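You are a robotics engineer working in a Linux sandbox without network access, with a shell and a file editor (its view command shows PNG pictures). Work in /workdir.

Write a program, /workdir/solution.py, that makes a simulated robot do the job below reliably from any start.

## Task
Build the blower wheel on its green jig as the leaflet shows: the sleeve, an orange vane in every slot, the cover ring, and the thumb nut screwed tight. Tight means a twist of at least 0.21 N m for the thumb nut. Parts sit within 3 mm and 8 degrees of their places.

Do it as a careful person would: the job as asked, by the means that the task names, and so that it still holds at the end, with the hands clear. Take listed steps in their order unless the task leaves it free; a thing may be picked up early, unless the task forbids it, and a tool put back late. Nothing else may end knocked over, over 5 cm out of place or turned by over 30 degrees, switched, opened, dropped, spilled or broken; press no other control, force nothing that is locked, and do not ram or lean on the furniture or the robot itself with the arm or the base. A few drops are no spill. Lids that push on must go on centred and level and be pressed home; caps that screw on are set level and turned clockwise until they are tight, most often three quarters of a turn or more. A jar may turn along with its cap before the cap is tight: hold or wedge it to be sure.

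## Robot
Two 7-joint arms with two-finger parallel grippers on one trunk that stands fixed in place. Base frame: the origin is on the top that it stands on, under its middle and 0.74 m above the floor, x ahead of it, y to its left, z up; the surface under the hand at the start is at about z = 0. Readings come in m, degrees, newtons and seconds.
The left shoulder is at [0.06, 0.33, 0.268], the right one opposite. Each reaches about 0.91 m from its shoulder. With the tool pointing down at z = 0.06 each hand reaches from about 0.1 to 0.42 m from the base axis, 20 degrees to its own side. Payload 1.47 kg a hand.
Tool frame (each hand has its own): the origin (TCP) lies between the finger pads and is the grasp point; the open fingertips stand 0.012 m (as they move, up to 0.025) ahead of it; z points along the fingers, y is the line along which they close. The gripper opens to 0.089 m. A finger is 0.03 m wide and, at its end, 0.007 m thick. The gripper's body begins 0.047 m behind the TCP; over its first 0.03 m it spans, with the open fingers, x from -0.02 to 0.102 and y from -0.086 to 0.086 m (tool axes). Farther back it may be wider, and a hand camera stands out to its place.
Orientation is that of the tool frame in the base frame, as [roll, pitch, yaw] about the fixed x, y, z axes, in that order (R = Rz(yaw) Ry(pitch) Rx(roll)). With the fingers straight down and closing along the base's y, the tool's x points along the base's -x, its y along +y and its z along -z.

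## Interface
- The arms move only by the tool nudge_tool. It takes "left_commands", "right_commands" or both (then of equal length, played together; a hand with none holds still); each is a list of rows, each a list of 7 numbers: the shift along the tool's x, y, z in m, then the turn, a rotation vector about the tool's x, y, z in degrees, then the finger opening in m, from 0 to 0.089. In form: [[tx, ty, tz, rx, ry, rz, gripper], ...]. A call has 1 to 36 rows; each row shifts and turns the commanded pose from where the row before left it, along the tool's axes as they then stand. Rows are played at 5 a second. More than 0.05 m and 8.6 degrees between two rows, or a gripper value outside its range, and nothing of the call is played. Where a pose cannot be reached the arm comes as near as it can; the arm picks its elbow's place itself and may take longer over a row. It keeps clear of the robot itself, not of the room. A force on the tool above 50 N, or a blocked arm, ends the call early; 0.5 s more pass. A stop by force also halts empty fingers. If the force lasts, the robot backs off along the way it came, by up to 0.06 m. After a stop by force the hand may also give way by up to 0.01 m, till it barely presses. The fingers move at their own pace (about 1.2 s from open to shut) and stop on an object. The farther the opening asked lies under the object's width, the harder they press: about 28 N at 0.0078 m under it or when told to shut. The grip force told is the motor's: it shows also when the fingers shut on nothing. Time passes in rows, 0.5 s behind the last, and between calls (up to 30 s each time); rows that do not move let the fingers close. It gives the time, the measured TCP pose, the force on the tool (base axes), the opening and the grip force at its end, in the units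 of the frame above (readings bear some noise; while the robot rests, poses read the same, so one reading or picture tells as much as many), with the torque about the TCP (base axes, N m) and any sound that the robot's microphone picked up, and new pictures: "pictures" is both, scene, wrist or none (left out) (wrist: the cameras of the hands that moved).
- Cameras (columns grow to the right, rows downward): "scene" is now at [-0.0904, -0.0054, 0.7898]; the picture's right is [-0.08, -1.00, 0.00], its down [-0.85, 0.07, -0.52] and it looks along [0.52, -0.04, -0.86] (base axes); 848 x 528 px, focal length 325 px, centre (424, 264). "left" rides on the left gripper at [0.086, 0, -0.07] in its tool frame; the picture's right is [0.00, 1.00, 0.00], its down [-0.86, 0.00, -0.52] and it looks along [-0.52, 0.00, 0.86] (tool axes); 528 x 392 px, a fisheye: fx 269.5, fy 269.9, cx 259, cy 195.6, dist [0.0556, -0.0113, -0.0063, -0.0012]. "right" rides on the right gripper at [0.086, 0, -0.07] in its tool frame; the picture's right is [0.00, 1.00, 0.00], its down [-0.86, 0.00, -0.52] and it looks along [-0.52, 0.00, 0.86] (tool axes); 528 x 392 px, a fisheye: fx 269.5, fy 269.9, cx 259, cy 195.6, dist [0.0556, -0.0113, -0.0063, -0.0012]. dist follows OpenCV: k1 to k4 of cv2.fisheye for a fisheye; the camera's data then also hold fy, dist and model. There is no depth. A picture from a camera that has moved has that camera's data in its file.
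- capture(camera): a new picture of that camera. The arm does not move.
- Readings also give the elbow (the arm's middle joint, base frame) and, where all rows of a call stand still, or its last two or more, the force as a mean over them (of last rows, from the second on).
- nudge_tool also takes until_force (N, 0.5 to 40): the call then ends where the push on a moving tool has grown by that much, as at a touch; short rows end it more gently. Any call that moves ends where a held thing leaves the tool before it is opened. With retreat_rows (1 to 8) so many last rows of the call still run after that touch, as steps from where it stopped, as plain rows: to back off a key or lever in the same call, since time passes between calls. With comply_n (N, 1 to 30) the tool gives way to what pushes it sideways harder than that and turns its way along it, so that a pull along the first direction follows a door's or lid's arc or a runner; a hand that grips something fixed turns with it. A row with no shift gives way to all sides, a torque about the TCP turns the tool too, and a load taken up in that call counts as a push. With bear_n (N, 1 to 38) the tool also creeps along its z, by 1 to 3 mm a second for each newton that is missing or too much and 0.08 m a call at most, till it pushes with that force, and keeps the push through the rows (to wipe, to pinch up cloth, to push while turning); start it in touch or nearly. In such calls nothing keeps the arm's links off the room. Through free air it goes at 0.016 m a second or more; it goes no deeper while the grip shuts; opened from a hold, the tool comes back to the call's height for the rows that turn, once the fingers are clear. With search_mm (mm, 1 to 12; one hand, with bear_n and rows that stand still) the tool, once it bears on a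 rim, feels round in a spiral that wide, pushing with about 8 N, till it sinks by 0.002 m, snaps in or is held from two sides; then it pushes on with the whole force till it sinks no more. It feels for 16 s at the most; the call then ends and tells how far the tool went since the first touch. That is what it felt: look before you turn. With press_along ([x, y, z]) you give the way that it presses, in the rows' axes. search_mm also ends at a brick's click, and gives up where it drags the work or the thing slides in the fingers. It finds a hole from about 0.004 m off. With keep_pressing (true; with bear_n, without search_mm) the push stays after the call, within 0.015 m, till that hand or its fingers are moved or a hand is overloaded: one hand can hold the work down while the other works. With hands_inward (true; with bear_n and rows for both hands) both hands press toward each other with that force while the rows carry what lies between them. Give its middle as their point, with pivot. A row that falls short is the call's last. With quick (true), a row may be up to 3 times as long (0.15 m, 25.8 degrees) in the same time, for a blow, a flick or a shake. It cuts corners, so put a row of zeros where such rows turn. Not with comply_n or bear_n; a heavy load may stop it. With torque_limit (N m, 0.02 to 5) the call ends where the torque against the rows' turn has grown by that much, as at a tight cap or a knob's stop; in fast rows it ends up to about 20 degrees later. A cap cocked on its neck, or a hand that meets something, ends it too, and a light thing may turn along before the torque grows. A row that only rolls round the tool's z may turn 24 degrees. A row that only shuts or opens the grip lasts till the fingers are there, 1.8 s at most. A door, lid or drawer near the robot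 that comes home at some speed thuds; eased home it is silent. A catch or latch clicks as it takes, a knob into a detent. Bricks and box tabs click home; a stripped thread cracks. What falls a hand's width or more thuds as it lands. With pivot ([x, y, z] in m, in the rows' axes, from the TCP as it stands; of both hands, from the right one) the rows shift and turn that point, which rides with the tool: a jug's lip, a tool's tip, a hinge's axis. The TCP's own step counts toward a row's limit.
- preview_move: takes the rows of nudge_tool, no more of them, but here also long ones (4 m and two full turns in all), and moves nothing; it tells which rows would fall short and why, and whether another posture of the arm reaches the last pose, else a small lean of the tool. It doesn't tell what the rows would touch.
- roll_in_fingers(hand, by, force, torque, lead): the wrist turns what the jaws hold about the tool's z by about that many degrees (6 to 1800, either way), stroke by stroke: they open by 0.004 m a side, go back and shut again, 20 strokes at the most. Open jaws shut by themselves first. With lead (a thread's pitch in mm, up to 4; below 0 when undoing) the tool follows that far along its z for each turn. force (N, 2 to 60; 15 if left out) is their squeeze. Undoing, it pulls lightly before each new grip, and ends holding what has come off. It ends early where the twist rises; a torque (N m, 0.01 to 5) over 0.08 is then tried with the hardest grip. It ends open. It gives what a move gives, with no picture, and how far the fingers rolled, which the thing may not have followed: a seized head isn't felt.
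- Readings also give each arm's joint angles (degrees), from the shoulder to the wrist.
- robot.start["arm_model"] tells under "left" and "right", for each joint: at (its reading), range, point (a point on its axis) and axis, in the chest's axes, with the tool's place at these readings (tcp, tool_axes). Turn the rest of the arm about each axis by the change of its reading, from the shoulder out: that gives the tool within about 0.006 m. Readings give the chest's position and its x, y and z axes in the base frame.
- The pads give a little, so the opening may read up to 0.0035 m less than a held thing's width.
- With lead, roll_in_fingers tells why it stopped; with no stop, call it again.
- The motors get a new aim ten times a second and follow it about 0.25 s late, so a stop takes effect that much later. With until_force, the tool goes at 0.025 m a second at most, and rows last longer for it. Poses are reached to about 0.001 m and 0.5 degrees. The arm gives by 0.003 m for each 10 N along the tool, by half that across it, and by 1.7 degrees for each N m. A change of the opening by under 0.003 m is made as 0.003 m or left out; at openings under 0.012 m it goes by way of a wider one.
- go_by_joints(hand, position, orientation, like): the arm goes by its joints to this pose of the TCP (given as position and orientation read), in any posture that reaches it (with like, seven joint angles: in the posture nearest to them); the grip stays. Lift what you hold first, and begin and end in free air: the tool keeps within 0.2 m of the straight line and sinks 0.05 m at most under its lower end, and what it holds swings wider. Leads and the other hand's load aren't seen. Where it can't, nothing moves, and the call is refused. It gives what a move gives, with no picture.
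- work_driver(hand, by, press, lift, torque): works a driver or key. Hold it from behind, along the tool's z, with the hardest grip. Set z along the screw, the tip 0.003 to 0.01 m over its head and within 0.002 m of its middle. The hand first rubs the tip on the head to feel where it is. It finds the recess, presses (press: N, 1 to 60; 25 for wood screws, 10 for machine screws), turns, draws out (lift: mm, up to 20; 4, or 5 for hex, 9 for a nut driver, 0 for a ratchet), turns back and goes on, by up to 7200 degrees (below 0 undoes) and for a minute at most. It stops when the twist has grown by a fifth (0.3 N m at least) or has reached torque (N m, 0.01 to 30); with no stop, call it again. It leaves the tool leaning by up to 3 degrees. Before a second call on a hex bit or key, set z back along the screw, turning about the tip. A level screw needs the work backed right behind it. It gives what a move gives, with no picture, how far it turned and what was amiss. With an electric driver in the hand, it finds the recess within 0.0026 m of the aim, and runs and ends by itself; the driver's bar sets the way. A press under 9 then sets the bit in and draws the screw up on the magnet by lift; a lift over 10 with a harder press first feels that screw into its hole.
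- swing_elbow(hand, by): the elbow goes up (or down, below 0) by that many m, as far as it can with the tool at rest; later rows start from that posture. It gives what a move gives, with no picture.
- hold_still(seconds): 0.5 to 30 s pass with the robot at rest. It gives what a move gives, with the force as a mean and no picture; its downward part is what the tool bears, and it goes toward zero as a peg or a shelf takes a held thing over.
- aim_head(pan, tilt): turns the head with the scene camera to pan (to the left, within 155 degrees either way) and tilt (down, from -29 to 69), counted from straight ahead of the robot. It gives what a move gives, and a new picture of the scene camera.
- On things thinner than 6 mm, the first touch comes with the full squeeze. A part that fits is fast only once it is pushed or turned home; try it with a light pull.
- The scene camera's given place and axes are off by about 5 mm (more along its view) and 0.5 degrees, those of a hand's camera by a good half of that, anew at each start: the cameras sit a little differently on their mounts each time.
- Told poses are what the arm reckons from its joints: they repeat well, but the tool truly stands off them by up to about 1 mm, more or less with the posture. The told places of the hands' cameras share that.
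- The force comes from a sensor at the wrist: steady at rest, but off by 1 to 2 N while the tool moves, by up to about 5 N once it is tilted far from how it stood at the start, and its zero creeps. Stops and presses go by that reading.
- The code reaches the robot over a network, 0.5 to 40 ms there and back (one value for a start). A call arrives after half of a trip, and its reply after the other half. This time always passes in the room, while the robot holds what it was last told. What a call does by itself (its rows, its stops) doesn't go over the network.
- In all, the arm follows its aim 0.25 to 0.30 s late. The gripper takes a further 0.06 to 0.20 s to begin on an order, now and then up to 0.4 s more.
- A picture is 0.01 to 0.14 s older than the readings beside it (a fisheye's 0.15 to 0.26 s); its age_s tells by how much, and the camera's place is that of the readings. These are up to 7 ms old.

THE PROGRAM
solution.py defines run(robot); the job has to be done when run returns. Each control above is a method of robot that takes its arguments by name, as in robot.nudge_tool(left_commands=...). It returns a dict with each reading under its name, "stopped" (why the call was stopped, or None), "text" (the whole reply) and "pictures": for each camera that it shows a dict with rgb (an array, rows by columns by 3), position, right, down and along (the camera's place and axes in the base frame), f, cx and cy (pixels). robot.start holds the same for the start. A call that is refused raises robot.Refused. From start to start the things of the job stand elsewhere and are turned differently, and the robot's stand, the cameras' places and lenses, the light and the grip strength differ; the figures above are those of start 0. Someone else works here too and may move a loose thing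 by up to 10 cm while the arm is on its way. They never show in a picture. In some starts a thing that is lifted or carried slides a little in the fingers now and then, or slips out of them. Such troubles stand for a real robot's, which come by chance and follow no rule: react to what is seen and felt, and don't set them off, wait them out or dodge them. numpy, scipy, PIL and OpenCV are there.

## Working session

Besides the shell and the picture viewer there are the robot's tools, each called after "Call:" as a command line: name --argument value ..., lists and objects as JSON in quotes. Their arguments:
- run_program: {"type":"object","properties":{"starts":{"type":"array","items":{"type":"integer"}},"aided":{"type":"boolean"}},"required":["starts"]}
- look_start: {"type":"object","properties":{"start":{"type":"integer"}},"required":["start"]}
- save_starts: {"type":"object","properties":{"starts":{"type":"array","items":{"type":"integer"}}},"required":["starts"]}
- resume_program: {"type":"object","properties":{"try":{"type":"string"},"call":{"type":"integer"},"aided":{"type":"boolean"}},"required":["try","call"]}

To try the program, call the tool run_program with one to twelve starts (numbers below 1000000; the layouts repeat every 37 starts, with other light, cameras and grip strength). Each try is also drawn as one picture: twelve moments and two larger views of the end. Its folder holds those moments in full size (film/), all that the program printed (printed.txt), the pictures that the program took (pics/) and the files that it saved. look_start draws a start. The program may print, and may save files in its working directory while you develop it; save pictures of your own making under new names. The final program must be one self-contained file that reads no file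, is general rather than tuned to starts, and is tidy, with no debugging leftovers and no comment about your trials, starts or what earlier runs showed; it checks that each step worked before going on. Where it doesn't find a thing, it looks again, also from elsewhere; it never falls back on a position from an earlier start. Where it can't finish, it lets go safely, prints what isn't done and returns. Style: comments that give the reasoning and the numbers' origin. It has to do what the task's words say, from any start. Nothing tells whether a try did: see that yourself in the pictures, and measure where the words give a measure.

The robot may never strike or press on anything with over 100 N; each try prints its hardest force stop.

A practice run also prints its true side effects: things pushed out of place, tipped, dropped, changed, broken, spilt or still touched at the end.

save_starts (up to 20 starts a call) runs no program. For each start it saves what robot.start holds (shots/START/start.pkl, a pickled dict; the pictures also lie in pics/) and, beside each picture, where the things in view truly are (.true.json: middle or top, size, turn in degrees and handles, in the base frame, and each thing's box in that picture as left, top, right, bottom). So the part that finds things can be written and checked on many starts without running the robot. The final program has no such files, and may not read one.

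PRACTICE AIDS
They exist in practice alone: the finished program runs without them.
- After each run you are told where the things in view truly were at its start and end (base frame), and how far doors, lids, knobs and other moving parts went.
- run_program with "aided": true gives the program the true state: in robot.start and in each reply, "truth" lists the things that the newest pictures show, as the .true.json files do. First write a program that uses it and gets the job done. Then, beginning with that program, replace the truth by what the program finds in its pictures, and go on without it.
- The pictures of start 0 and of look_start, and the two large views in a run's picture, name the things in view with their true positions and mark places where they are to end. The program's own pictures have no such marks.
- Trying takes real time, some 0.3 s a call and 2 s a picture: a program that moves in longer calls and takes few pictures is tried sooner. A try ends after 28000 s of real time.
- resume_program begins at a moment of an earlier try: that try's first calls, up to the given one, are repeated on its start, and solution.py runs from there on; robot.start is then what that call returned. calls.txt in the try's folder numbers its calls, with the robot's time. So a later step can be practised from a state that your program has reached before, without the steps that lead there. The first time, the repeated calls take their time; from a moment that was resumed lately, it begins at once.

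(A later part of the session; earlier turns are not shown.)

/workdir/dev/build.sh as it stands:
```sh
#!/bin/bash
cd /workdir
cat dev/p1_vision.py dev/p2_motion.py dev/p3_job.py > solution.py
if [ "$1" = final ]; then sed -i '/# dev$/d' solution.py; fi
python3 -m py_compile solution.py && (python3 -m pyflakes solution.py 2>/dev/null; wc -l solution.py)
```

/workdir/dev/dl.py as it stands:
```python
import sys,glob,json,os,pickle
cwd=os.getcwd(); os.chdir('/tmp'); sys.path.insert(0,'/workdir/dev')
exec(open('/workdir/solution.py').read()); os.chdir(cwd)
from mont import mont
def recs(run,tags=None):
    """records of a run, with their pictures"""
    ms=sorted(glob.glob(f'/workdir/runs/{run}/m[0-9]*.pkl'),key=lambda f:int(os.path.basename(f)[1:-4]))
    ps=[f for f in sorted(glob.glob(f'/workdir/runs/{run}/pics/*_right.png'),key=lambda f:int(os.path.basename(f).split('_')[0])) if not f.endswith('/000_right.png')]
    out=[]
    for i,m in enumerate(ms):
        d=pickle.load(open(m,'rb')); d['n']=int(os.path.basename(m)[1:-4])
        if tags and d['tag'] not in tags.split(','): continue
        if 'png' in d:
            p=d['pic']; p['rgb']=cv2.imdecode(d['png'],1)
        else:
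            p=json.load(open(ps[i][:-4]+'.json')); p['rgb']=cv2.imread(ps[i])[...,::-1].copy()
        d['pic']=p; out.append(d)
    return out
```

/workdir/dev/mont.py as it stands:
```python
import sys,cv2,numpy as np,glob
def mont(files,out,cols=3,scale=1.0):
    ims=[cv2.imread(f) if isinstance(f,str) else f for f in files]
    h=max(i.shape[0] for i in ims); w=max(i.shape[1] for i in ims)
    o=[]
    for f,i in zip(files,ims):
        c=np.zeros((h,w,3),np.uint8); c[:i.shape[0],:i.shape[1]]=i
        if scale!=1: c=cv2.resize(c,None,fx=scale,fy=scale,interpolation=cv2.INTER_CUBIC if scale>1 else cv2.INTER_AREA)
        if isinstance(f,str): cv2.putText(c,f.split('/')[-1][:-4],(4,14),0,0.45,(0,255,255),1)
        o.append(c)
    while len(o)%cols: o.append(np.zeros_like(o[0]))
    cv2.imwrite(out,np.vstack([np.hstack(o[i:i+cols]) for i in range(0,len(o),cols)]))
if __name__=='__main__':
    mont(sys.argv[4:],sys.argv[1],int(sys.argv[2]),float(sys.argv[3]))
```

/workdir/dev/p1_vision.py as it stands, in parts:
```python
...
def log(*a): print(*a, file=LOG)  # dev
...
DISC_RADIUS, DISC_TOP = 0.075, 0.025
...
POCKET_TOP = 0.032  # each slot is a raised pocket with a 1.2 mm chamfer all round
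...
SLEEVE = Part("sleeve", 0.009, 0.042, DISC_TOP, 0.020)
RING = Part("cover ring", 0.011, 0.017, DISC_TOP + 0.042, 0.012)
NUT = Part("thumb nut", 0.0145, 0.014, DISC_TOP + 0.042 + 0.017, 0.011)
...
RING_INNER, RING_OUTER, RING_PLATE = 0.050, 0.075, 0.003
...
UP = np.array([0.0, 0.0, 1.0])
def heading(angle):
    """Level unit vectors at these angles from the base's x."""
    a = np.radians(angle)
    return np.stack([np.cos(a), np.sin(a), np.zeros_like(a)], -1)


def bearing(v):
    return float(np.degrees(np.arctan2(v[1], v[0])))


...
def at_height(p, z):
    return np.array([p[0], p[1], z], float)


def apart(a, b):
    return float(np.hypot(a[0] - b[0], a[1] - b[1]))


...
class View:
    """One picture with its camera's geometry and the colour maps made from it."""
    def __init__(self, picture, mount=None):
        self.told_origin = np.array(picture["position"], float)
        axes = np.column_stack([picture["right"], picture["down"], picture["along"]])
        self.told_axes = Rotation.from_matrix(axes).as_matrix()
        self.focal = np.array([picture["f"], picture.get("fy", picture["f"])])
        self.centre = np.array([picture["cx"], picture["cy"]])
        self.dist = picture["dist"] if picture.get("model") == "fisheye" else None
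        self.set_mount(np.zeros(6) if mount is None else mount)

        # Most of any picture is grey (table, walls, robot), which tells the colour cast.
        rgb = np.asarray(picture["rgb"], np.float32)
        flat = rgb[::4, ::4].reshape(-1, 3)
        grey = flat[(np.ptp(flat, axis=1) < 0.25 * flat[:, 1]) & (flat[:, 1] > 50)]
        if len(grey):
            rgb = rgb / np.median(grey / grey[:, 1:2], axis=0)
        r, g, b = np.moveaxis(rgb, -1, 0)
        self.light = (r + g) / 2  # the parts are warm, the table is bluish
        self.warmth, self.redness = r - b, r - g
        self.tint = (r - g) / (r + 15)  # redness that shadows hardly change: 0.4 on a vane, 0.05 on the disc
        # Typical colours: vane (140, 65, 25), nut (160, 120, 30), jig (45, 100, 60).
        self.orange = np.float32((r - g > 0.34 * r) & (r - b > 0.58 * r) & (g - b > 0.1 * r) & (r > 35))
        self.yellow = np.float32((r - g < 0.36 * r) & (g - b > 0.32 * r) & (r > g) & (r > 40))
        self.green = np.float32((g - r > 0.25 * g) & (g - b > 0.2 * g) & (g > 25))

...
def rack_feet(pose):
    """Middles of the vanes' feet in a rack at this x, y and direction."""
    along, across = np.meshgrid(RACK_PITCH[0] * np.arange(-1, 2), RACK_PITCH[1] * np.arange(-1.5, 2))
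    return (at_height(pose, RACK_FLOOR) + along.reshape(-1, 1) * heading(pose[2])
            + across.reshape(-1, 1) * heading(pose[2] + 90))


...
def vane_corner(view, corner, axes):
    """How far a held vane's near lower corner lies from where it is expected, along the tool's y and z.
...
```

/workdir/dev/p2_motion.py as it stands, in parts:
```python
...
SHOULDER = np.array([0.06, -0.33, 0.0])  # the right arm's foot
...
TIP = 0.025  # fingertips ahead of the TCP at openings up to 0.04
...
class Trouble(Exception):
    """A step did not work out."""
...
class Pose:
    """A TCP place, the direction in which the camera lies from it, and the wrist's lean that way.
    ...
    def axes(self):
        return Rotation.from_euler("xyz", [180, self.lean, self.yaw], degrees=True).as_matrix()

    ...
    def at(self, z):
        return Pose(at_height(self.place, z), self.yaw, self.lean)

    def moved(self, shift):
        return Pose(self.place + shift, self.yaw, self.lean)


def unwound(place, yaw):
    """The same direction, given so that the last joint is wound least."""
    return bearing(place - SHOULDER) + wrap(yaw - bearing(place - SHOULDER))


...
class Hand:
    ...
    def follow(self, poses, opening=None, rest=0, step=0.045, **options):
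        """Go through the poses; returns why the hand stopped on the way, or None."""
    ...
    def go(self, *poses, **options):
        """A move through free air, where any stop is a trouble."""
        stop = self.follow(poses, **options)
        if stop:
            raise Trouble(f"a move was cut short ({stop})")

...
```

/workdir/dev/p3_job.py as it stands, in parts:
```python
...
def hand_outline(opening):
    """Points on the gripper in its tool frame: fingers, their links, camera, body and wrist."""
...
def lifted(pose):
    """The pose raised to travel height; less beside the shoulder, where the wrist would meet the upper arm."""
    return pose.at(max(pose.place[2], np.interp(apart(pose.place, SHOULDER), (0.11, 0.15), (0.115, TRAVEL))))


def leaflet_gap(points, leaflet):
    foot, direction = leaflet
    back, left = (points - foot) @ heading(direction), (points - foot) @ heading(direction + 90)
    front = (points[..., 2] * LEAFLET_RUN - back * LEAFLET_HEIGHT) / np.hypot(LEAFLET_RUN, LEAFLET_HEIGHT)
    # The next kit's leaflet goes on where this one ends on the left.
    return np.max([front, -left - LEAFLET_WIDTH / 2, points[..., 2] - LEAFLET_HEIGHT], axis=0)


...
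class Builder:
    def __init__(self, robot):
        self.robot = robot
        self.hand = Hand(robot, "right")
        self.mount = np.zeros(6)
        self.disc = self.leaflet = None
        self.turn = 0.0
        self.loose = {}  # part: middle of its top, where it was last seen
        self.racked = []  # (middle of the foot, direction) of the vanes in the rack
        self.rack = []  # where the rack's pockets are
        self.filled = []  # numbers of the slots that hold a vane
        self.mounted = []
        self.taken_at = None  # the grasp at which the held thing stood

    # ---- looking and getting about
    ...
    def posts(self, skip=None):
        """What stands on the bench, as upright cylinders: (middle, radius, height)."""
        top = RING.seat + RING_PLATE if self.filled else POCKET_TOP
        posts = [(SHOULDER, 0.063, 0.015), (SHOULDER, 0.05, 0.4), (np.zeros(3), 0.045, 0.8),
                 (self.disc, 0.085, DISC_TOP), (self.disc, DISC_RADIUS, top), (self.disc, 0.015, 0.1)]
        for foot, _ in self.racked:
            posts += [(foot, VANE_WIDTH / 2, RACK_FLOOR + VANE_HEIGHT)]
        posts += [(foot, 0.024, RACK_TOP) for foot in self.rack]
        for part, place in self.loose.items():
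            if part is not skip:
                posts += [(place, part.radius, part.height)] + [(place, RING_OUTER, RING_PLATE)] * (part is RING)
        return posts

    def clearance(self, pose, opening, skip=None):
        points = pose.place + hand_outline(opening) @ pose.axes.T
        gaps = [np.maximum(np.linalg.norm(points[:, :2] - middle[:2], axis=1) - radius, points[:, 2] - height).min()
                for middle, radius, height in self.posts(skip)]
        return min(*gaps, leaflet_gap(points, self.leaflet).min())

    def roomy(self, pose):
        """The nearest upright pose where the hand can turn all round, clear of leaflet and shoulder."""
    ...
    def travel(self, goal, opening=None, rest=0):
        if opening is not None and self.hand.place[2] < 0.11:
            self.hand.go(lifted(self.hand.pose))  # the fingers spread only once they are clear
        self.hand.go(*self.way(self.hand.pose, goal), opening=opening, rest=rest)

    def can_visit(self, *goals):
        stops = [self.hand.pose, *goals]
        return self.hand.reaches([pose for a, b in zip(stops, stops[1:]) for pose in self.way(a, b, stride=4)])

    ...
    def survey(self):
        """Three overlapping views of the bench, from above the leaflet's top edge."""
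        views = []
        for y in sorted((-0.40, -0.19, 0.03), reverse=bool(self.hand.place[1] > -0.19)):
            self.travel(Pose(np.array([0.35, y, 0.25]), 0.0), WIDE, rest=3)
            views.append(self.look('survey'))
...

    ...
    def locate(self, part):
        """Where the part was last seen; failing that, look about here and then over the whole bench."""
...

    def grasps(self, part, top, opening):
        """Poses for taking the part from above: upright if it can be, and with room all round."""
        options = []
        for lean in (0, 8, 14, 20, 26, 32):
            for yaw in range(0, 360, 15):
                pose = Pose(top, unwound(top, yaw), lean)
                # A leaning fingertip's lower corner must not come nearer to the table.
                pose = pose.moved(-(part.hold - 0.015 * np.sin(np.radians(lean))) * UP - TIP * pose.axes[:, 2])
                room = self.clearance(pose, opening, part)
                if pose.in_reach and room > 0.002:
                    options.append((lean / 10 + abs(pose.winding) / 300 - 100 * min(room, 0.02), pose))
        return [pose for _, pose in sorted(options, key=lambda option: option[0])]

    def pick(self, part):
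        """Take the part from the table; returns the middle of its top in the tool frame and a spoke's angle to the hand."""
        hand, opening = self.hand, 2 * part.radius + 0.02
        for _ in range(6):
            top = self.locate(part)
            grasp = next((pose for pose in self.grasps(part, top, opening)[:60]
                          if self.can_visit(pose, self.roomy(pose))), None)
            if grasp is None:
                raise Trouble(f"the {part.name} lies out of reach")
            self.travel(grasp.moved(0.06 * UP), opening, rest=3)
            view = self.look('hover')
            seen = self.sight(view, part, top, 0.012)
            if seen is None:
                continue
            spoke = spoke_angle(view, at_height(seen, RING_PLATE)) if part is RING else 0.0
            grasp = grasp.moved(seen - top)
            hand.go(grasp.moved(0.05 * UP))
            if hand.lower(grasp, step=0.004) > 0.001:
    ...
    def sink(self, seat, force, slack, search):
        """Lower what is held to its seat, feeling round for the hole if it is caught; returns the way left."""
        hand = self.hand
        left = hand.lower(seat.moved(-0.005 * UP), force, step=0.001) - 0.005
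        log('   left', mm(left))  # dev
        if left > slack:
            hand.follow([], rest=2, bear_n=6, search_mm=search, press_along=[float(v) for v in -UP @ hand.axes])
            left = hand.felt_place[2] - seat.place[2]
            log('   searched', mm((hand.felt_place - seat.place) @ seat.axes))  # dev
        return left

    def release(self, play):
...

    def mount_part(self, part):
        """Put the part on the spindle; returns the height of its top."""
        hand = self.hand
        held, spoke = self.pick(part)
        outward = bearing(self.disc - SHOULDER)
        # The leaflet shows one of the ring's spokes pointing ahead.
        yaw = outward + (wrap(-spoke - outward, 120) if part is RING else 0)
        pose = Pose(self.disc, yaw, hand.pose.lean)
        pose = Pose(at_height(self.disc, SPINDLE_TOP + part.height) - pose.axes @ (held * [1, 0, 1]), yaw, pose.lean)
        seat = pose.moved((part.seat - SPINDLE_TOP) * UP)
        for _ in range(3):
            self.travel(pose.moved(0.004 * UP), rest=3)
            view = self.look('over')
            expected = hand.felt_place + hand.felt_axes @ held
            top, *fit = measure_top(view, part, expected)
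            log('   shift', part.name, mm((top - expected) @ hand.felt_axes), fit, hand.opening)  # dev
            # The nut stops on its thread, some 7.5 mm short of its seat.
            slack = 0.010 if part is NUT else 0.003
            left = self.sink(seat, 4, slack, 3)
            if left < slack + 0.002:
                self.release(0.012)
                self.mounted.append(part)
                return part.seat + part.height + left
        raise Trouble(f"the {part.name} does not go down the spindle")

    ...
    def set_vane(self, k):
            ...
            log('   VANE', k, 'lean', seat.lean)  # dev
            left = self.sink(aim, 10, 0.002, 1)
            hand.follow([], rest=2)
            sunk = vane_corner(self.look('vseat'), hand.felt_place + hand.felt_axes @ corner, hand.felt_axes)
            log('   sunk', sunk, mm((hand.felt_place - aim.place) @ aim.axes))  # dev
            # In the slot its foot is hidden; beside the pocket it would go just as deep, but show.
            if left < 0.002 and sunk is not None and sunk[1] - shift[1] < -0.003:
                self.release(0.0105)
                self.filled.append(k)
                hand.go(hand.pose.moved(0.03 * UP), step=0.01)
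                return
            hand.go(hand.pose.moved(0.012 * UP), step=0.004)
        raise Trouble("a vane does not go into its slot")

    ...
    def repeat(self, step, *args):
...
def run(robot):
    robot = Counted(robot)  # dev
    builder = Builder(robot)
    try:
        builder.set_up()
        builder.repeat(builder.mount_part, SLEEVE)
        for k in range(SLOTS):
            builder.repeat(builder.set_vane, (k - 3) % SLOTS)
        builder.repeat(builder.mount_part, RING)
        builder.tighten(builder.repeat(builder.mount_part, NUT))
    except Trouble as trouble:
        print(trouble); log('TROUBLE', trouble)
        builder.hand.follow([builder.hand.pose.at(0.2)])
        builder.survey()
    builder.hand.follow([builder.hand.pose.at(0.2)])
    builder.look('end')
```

```bash
cd /workdir; sed -i 's|        self.tint = (r - g) / (r + 15)  # redness that shadows hardly change: 0.4 on a vane, 0.05 on the disc|        self.tint = np.clip((r - g) / (r + 15), 0.05, 0.4)  # as redness, but shadows hardly change it|' dev/p1_vision.py; ./dev/build.sh; cat > /tmp/a.py <<'E'
import sys; sys.path.insert(0,'/workdir/dev')
from dl import *
for s in (7,8,9,11):
    out=[]
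    L=[l for l in open(f'/workdir/runs/016_start{s}/log.txt') if 'corner' in l]
    for d,e,l in zip(recs(f'016_start{s}','vover'),recs(f'016_start{s}','vseat'),L):
        held=np.array([float(x) for x in l.split('[')[2].split(']')[0].split()])/1000
        c=[]
        for x in (d,e):
            v=View(x['pic'],x['mount']); ax=x['axes']
            c.append(vane_corner(v,x['place']+ax@held+0.013*heading(bearing(ax[:,0])),ax))
        out.append('%4.1f,%4.1f>%4.1f'%(*(c[0]*1000),(c[1]-c[0])[1]*1000))
    print(s,' | '.join(out))
b=Builder.__new__(Builder); b.disc=np.array([0.225,-0.175,0.025]); b.filled=[1]; b.racked=[]; b.rack=list(rack_feet((0.24,-0.37,0))); b.loose={}; b.leaflet=(np.array([0.43,-0.168,0]),0.)
top=np.array([0.114,-0.222,0.014])
for op in (0.049,0.041):
  for lean in (14,20,26):
    line=[]
    for yaw in range(15,151,15):
        pose=Pose(top,yaw,lean); pose=pose.moved(-(0.011-0.015*np.sin(np.radians(lean)))*UP-TIP*pose.axes[:,2])
        pts=pose.place+hand_outline(op)@pose.axes.T
        g=[(np.maximum(np.linalg.norm(pts[:,:2]-m[:2],axis=1)-r,pts[:,2]-h)) for m,r,h in b.posts()]
        i=np.argmin([x.min() for x in g]); line.append(f'{yaw}:{g[i].min()*1000:.0f}(p{i},{g[i].argmin()})')
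    print(op,lean,' '.join(line))
E
python3 /tmp/a.py; grep -hE "corner|left |searched" runs/016_start{9,8}/log.txt | sed 's/  */ /g' | cut -c1-130 | head -60
```

```text
1004 solution.py
7 -0.2,-0.5>-5.9 | -0.3,-0.3>-6.1 |  0.0,-0.4>-5.8 |  0.1,-0.8>-5.2 | -0.2,-0.8>-5.3 | -0.3,-0.4>-5.7 |  0.0,-0.2>-5.8 | -0.5, 0.0>-7.9 | -0.1,-1.7>-5.3 | -0.4,-1.0>-6.6 | -0.2,-0.4>-6.7 | -0.5, 0.0>-6.3 | -0.5,-0.4>-8.3 | -0.0, 0.3>-8.1 | -0.2,-0.2>-7.5 | -0.3,-0.2>-8.4
8  0.5,-0.3>-6.9 |  0.4, 0.3>-5.7 |  0.2,-0.2>-6.5 |  0.4, 0.5>-8.1 |  0.3,-0.2>-5.6 |  0.6,-0.1>-6.2
9  0.4,-0.1>-5.0 |  0.5, 0.2>-5.6 |  0.2, 0.0>-6.1 |  0.2, 0.1>-4.6 |  0.2,-0.6>-5.4 |  0.0, 0.0>-6.8 | -0.2,-1.6>-4.6 | -0.3,-0.6>-5.6 | -0.1, 0.2>-5.6 |  0.1,-0.6>-4.9 |  0.3,-0.1>-7.1 |  0.5,-0.5>-7.7 |  0.2,-1.2>-7.6 | -0.2,-0.5>-7.8
11 -0.0,-0.3>-5.5 | -0.1, 0.1>-6.1 | -0.5,-0.1>-6.5 | -0.2,-0.3>-5.7
0.049 14 15:-18(p4,48) 30:-18(p4,48) 45:-18(p4,50) 60:-18(p4,52) 75:-8(p4,34) 90:-8(p4,34) 105:-8(p4,34) 120:-4(p4,22) 135:-1(p4,10) 150:2(p3,7)
0.049 20 15:-29(p4,48) 30:-29(p4,48) 45:-29(p4,52) 60:-22(p4,52) 75:-10(p4,34) 90:-10(p4,34) 105:-10(p4,34) 120:-4(p4,22) 135:1(p4,10) 150:2(p3,7)
0.049 26 15:-40(p4,48) 30:-40(p4,50) 45:-40(p4,52) 60:-26(p4,46) 75:-12(p4,34) 90:-12(p4,34) 105:-10(p4,34) 120:-1(p4,22) 135:1(p3,7) 150:3(p3,7)
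0.041 14 15:-18(p4,48) 30:-18(p4,48) 45:-18(p4,50) 60:-18(p4,52) 75:-8(p4,34) 90:-8(p4,34) 105:-8(p4,34) 120:-3(p4,22) 135:-1(p4,10) 150:5(p3,7)
0.041 20 15:-29(p4,48) 30:-29(p4,48) 45:-29(p4,52) 60:-22(p4,52) 75:-10(p4,34) 90:-10(p4,34) 105:-8(p4,34) 120:-1(p4,22) 135:2(p4,10) 150:5(p3,7)
0.041 26 15:-40(p4,48) 30:-40(p4,50) 45:-40(p4,52) 60:-26(p4,46) 75:-12(p4,34) 90:-12(p4,34) 105:-6(p4,34) 120:1(p4,10) 135:5(p3,7) 150:6(p3,7)
 left -0.0
 corner [ 0.0004 -0.0001] [-0.38 0. 52. ] slot [0.39 0.28 0.5 ] turn 0.08 [-0.74 -0.42 0. ] 0.53 1
 left 0.2
 corner [0.0006 0.0002] [ 0.22 0. 52.1 ] slot [-0.39 0.11 0.4 ] turn -0.22 [-0.32 -0.46 0. ] 0.58 1
 left 0.1
 corner [ 0.0002 -0. ] [ 0.22 0. 52.1 ] slot [-0.34 0.03 0.4 ] turn 0.2 [-0.46 -0.31 0. ] 0.57 1
 left 0.0
 corner [0.0002 0.0001] [ 0.15 0. 51.7 ] slot [ 0.23 -0.18 0.8 ] turn 0.7 [-0.01 -0.64 0. ] 0.51 1
 left 0.1
 corner [ 0.0002 -0.0006] [ 0.15 0. 51.7 ] slot [-0.07 -0.53 0.8 ] turn 0.75 [-0.38 -0.37 0. ] 0.49 1
 left 0.2
 corner [0.0001 0. ] [-0.37 0. 51.9 ] slot [0.35 0.03 0.6 ] turn 0.24 [ 0.04 -0.4 0. ] 0.51 1
 left -0.2
 corner [-0.0002 -0.0018] [ 0.7 0. 52.7] slot [-1.05 0.14 -0.2 ] turn 0.33 [ 0.01 -0.64 0. ] 0.54 1
 left -0.1
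 corner [-0.0002 -0.0007] [-0.87 0. 51.8 ] slot [ 0.62 -0.02 0.7 ] turn 0.13 [-0.06 -0.38 0. ] 0.45 1
 left 5.9
 searched [ 1.28 0.52 -0. ]
 corner [-0.0001 0.0001] [-0.78 0. 51.1 ] slot [1.49 0.18 1.4 ] turn 0.27 [0.02 0.63 0. ] 0.4 1
 left -0.0
 corner [ 0.0001 -0.0007] [ 1.55 0. 52.3 ] slot [-1.56 0.35 0.2 ] turn 0.27 [ 0.11 -0.23 0. ] 0.56 1
 left 0.3
 corner [ 0.0003 -0.0002] [ 2.47 0. 52.35] slot [ 1.78 -0.07 -0.18] turn -0.52 [ 0.21 -0.56 0. ] 0.42 1
 left -0.29
 corner [ 0.0006 -0.0006] [ 6.16 0. 51.82] slot [ 1.22 -1. -0.31] turn -1.01 [ 0.31 -0.09 0. ] 0.31 2
 left 6.23
 searched [ 0.55 -0.77 -0.17]
 corner [ 0.0002 -0.0012] [ 6.88 0. 51.88] slot [ 1.06 -1.19 -0.51] turn -1.48 [0.28 0.44 0. ] 0.32 2
 left 6.1
 searched [ 0.87 0.53 -0.01]
 corner [-0.0002 -0.0005] [ 5.77 0. 51.96] slot [ 1.67 -0.33 -0.47] turn -0.77 [-0.04 0.41 0. ] 0.28 2
 left 5.69
 searched [0.1 0.15 0.09]
 left 0.1
 left 0.2
 corner [ 0.0005 -0.0003] [ 0.93 0. 51.8 ] slot [-0.29 0.57 0.7 ] turn 0.11 [-0.5 -1.11 0. ] 0.52 1
 left -0.2
 corner [0.0005 0.0003] [ 0.93 0. 51.8 ] slot [-0.09 0.62 0.7 ] turn -0.21 [-0.12 -1.3 0. ] 0.52 1
 left 5.6
 searched [-0.26 -1.49 0.3 ]
 corner [ 0.0002 -0.0002] [ 0.82 0. 51.7 ] slot [0.59 0.55 0.8 ] turn 0.56 [ 0.56 -1.48 0. ] 0.54 1
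 left 6.3
 searched [ 0.01 -0.25 0. ]
 corner [0.0004 0.0006] [ 0.82 0. 51.7 ] slot [0.3 0.56 0.8 ] turn 0.14 [ 0.55 -1.38 0. ] 0.53 1
 left -0.3
 corner [ 0.0003 -0.0002] [ 0.82 0. 51.7 ] slot [-0.05 0.6 0.8 ] turn -0.0 [ 0.39 -1.09 0. ] 0.53 1
 left 6.2
 searched [-1.65 0.89 0.2 ]
 corner [ 0.0006 -0.0001] [ 0.82 0. 51.7 ] slot [-0.23 1.2 0.8 ] turn -0.72 [ 0.44 -1.49 0. ] 0.55 1
 left 6.4
 searched [-0.59 -1.11 0.2 ]
```

```bash
cd /workdir; python3 - <<'E'
p=open('dev/p3_job.py').read()
p=p.replace('''        top = RING.seat + RING_PLATE if self.filled else POCKET_TOP
''','')
p=p.replace("(self.disc, DISC_RADIUS, top)","(self.disc, DISC_RADIUS, self.wheel_top)")
p=p.replace('''        self.mounted = []
''','''        self.mounted = []
        self.wheel_top = POCKET_TOP  # height of the wheel's rim so far
''',1)
a=p.index('    def grasps('); b=p.index('    def pick(')
p=p[:a]+'''    def plan_pick(self, part, least=0.002):
        """A pose for taking the part, upright if it can be, and a finger opening that leaves the least room; or None."""
        top, options = self.locate(part), []
        for lean, yaw, play in product((0, 8, 14, 20, 26, 32), range(0, 360, 15), (0.02, 0.012)):
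            pose = Pose(top, unwound(top, yaw), lean)
            # A leaning fingertip's lower corner must not come nearer to the table.
            pose = pose.moved(-(part.hold - 0.015 * np.sin(np.radians(lean))) * UP - TIP * pose.axes[:, 2])
            room = self.clearance(pose, 2 * part.radius + play, part)
            if pose.in_reach and room > least:
                cost = lean / 10 + abs(pose.winding) / 300 - 100 * min(room, 0.02) - 60 * play
                options.append((cost, pose, 2 * part.radius + play))
        for _, pose, opening in sorted(options, key=lambda option: option[0])[:80]:
            if self.can_visit(pose, self.roomy(pose)):
                return pose, opening
        return None

'''+p[b:]
p=p.replace('''        hand, opening = self.hand, 2 * part.radius + 0.02
        for _ in range(6):
            top = self.locate(part)
            grasp = next((pose for pose in self.grasps(part, top, opening)[:60]
                          if self.can_visit(pose, self.roomy(pose))), None)
            if grasp is None:
                raise Trouble(f"the {part.name} lies out of reach")
''','''        hand = self.hand
        for _ in range(6):
            plan = self.plan_pick(part)
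            if plan is None:
                raise Trouble(f"the {part.name} lies out of reach")
            top, (grasp, opening) = self.loose[part], plan
''')
p=p.replace('''    def mount_part(self, part):''','''    def put_down(self, pose):
        self.travel(pose.moved(0.015 * UP))
        self.sink(pose, 4, 0.003, 1)
        self.release(0.012)
        self.hand.go(lifted(self.hand.pose))

    def bare_spot(self):
        """The place beside the jig that is farthest from everything else, the shoulder above all."""
        def room(spot):
            return min(leaflet_gap(spot, self.leaflet) - 0.03, apart(spot, SHOULDER) - 0.2,
                       *(apart(spot, middle) - radius for middle, radius, _ in self.posts()))

        return max((at_height(self.disc, 0) + r * heading(a) for r in (0.13, 0.15, 0.17) for a in range(0, 360, 10)), key=room)

    def free_nut(self):
        """A nut between the shoulder and the jig can be hemmed in once the vanes stand: move it first."""
        self.wheel_top = RING.seat + RING_PLATE
        hemmed_in = self.plan_pick(NUT, least=0.006) is None
        self.wheel_top = POCKET_TOP
        if hemmed_in:
            log('NOTE nut hemmed in')  # dev
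            held, _ = self.pick(NUT)
            top = at_height(self.bare_spot(), NUT.height)
            poses = [Pose(top, unwound(top, yaw), self.hand.pose.lean) for yaw in range(0, 360, 15)]
            poses = [pose.moved(-pose.axes @ held) for pose in poses if abs(pose.winding) < 140]
            self.put_down(max(poses, key=lambda pose: min(self.clearance(pose, 0.045), 0.03) - 1e-5 * abs(pose.winding)))
            self.loose[NUT] = top

    def mount_part(self, part):''')
p=p.replace('''                self.filled.append(k)
''','''                self.filled.append(k)
                self.wheel_top = RING.seat + RING_PLATE
''')
p=p.replace('''        builder.repeat(builder.mount_part, SLEEVE)
''','''        builder.repeat(builder.mount_part, SLEEVE)
        builder.repeat(builder.free_nut)
''')
p=p.replace('''        builder.hand.follow([builder.hand.pose.at(0.2)])
        builder.survey()
''','''        if builder.taken_at: builder.put_down(builder.taken_at)
        builder.survey()
''')
open('dev/p3_job.py','w').write(p)
E
./dev/build.sh
cat > dev/chk.py <<'E'
E
```

```text
1036 solution.py
```

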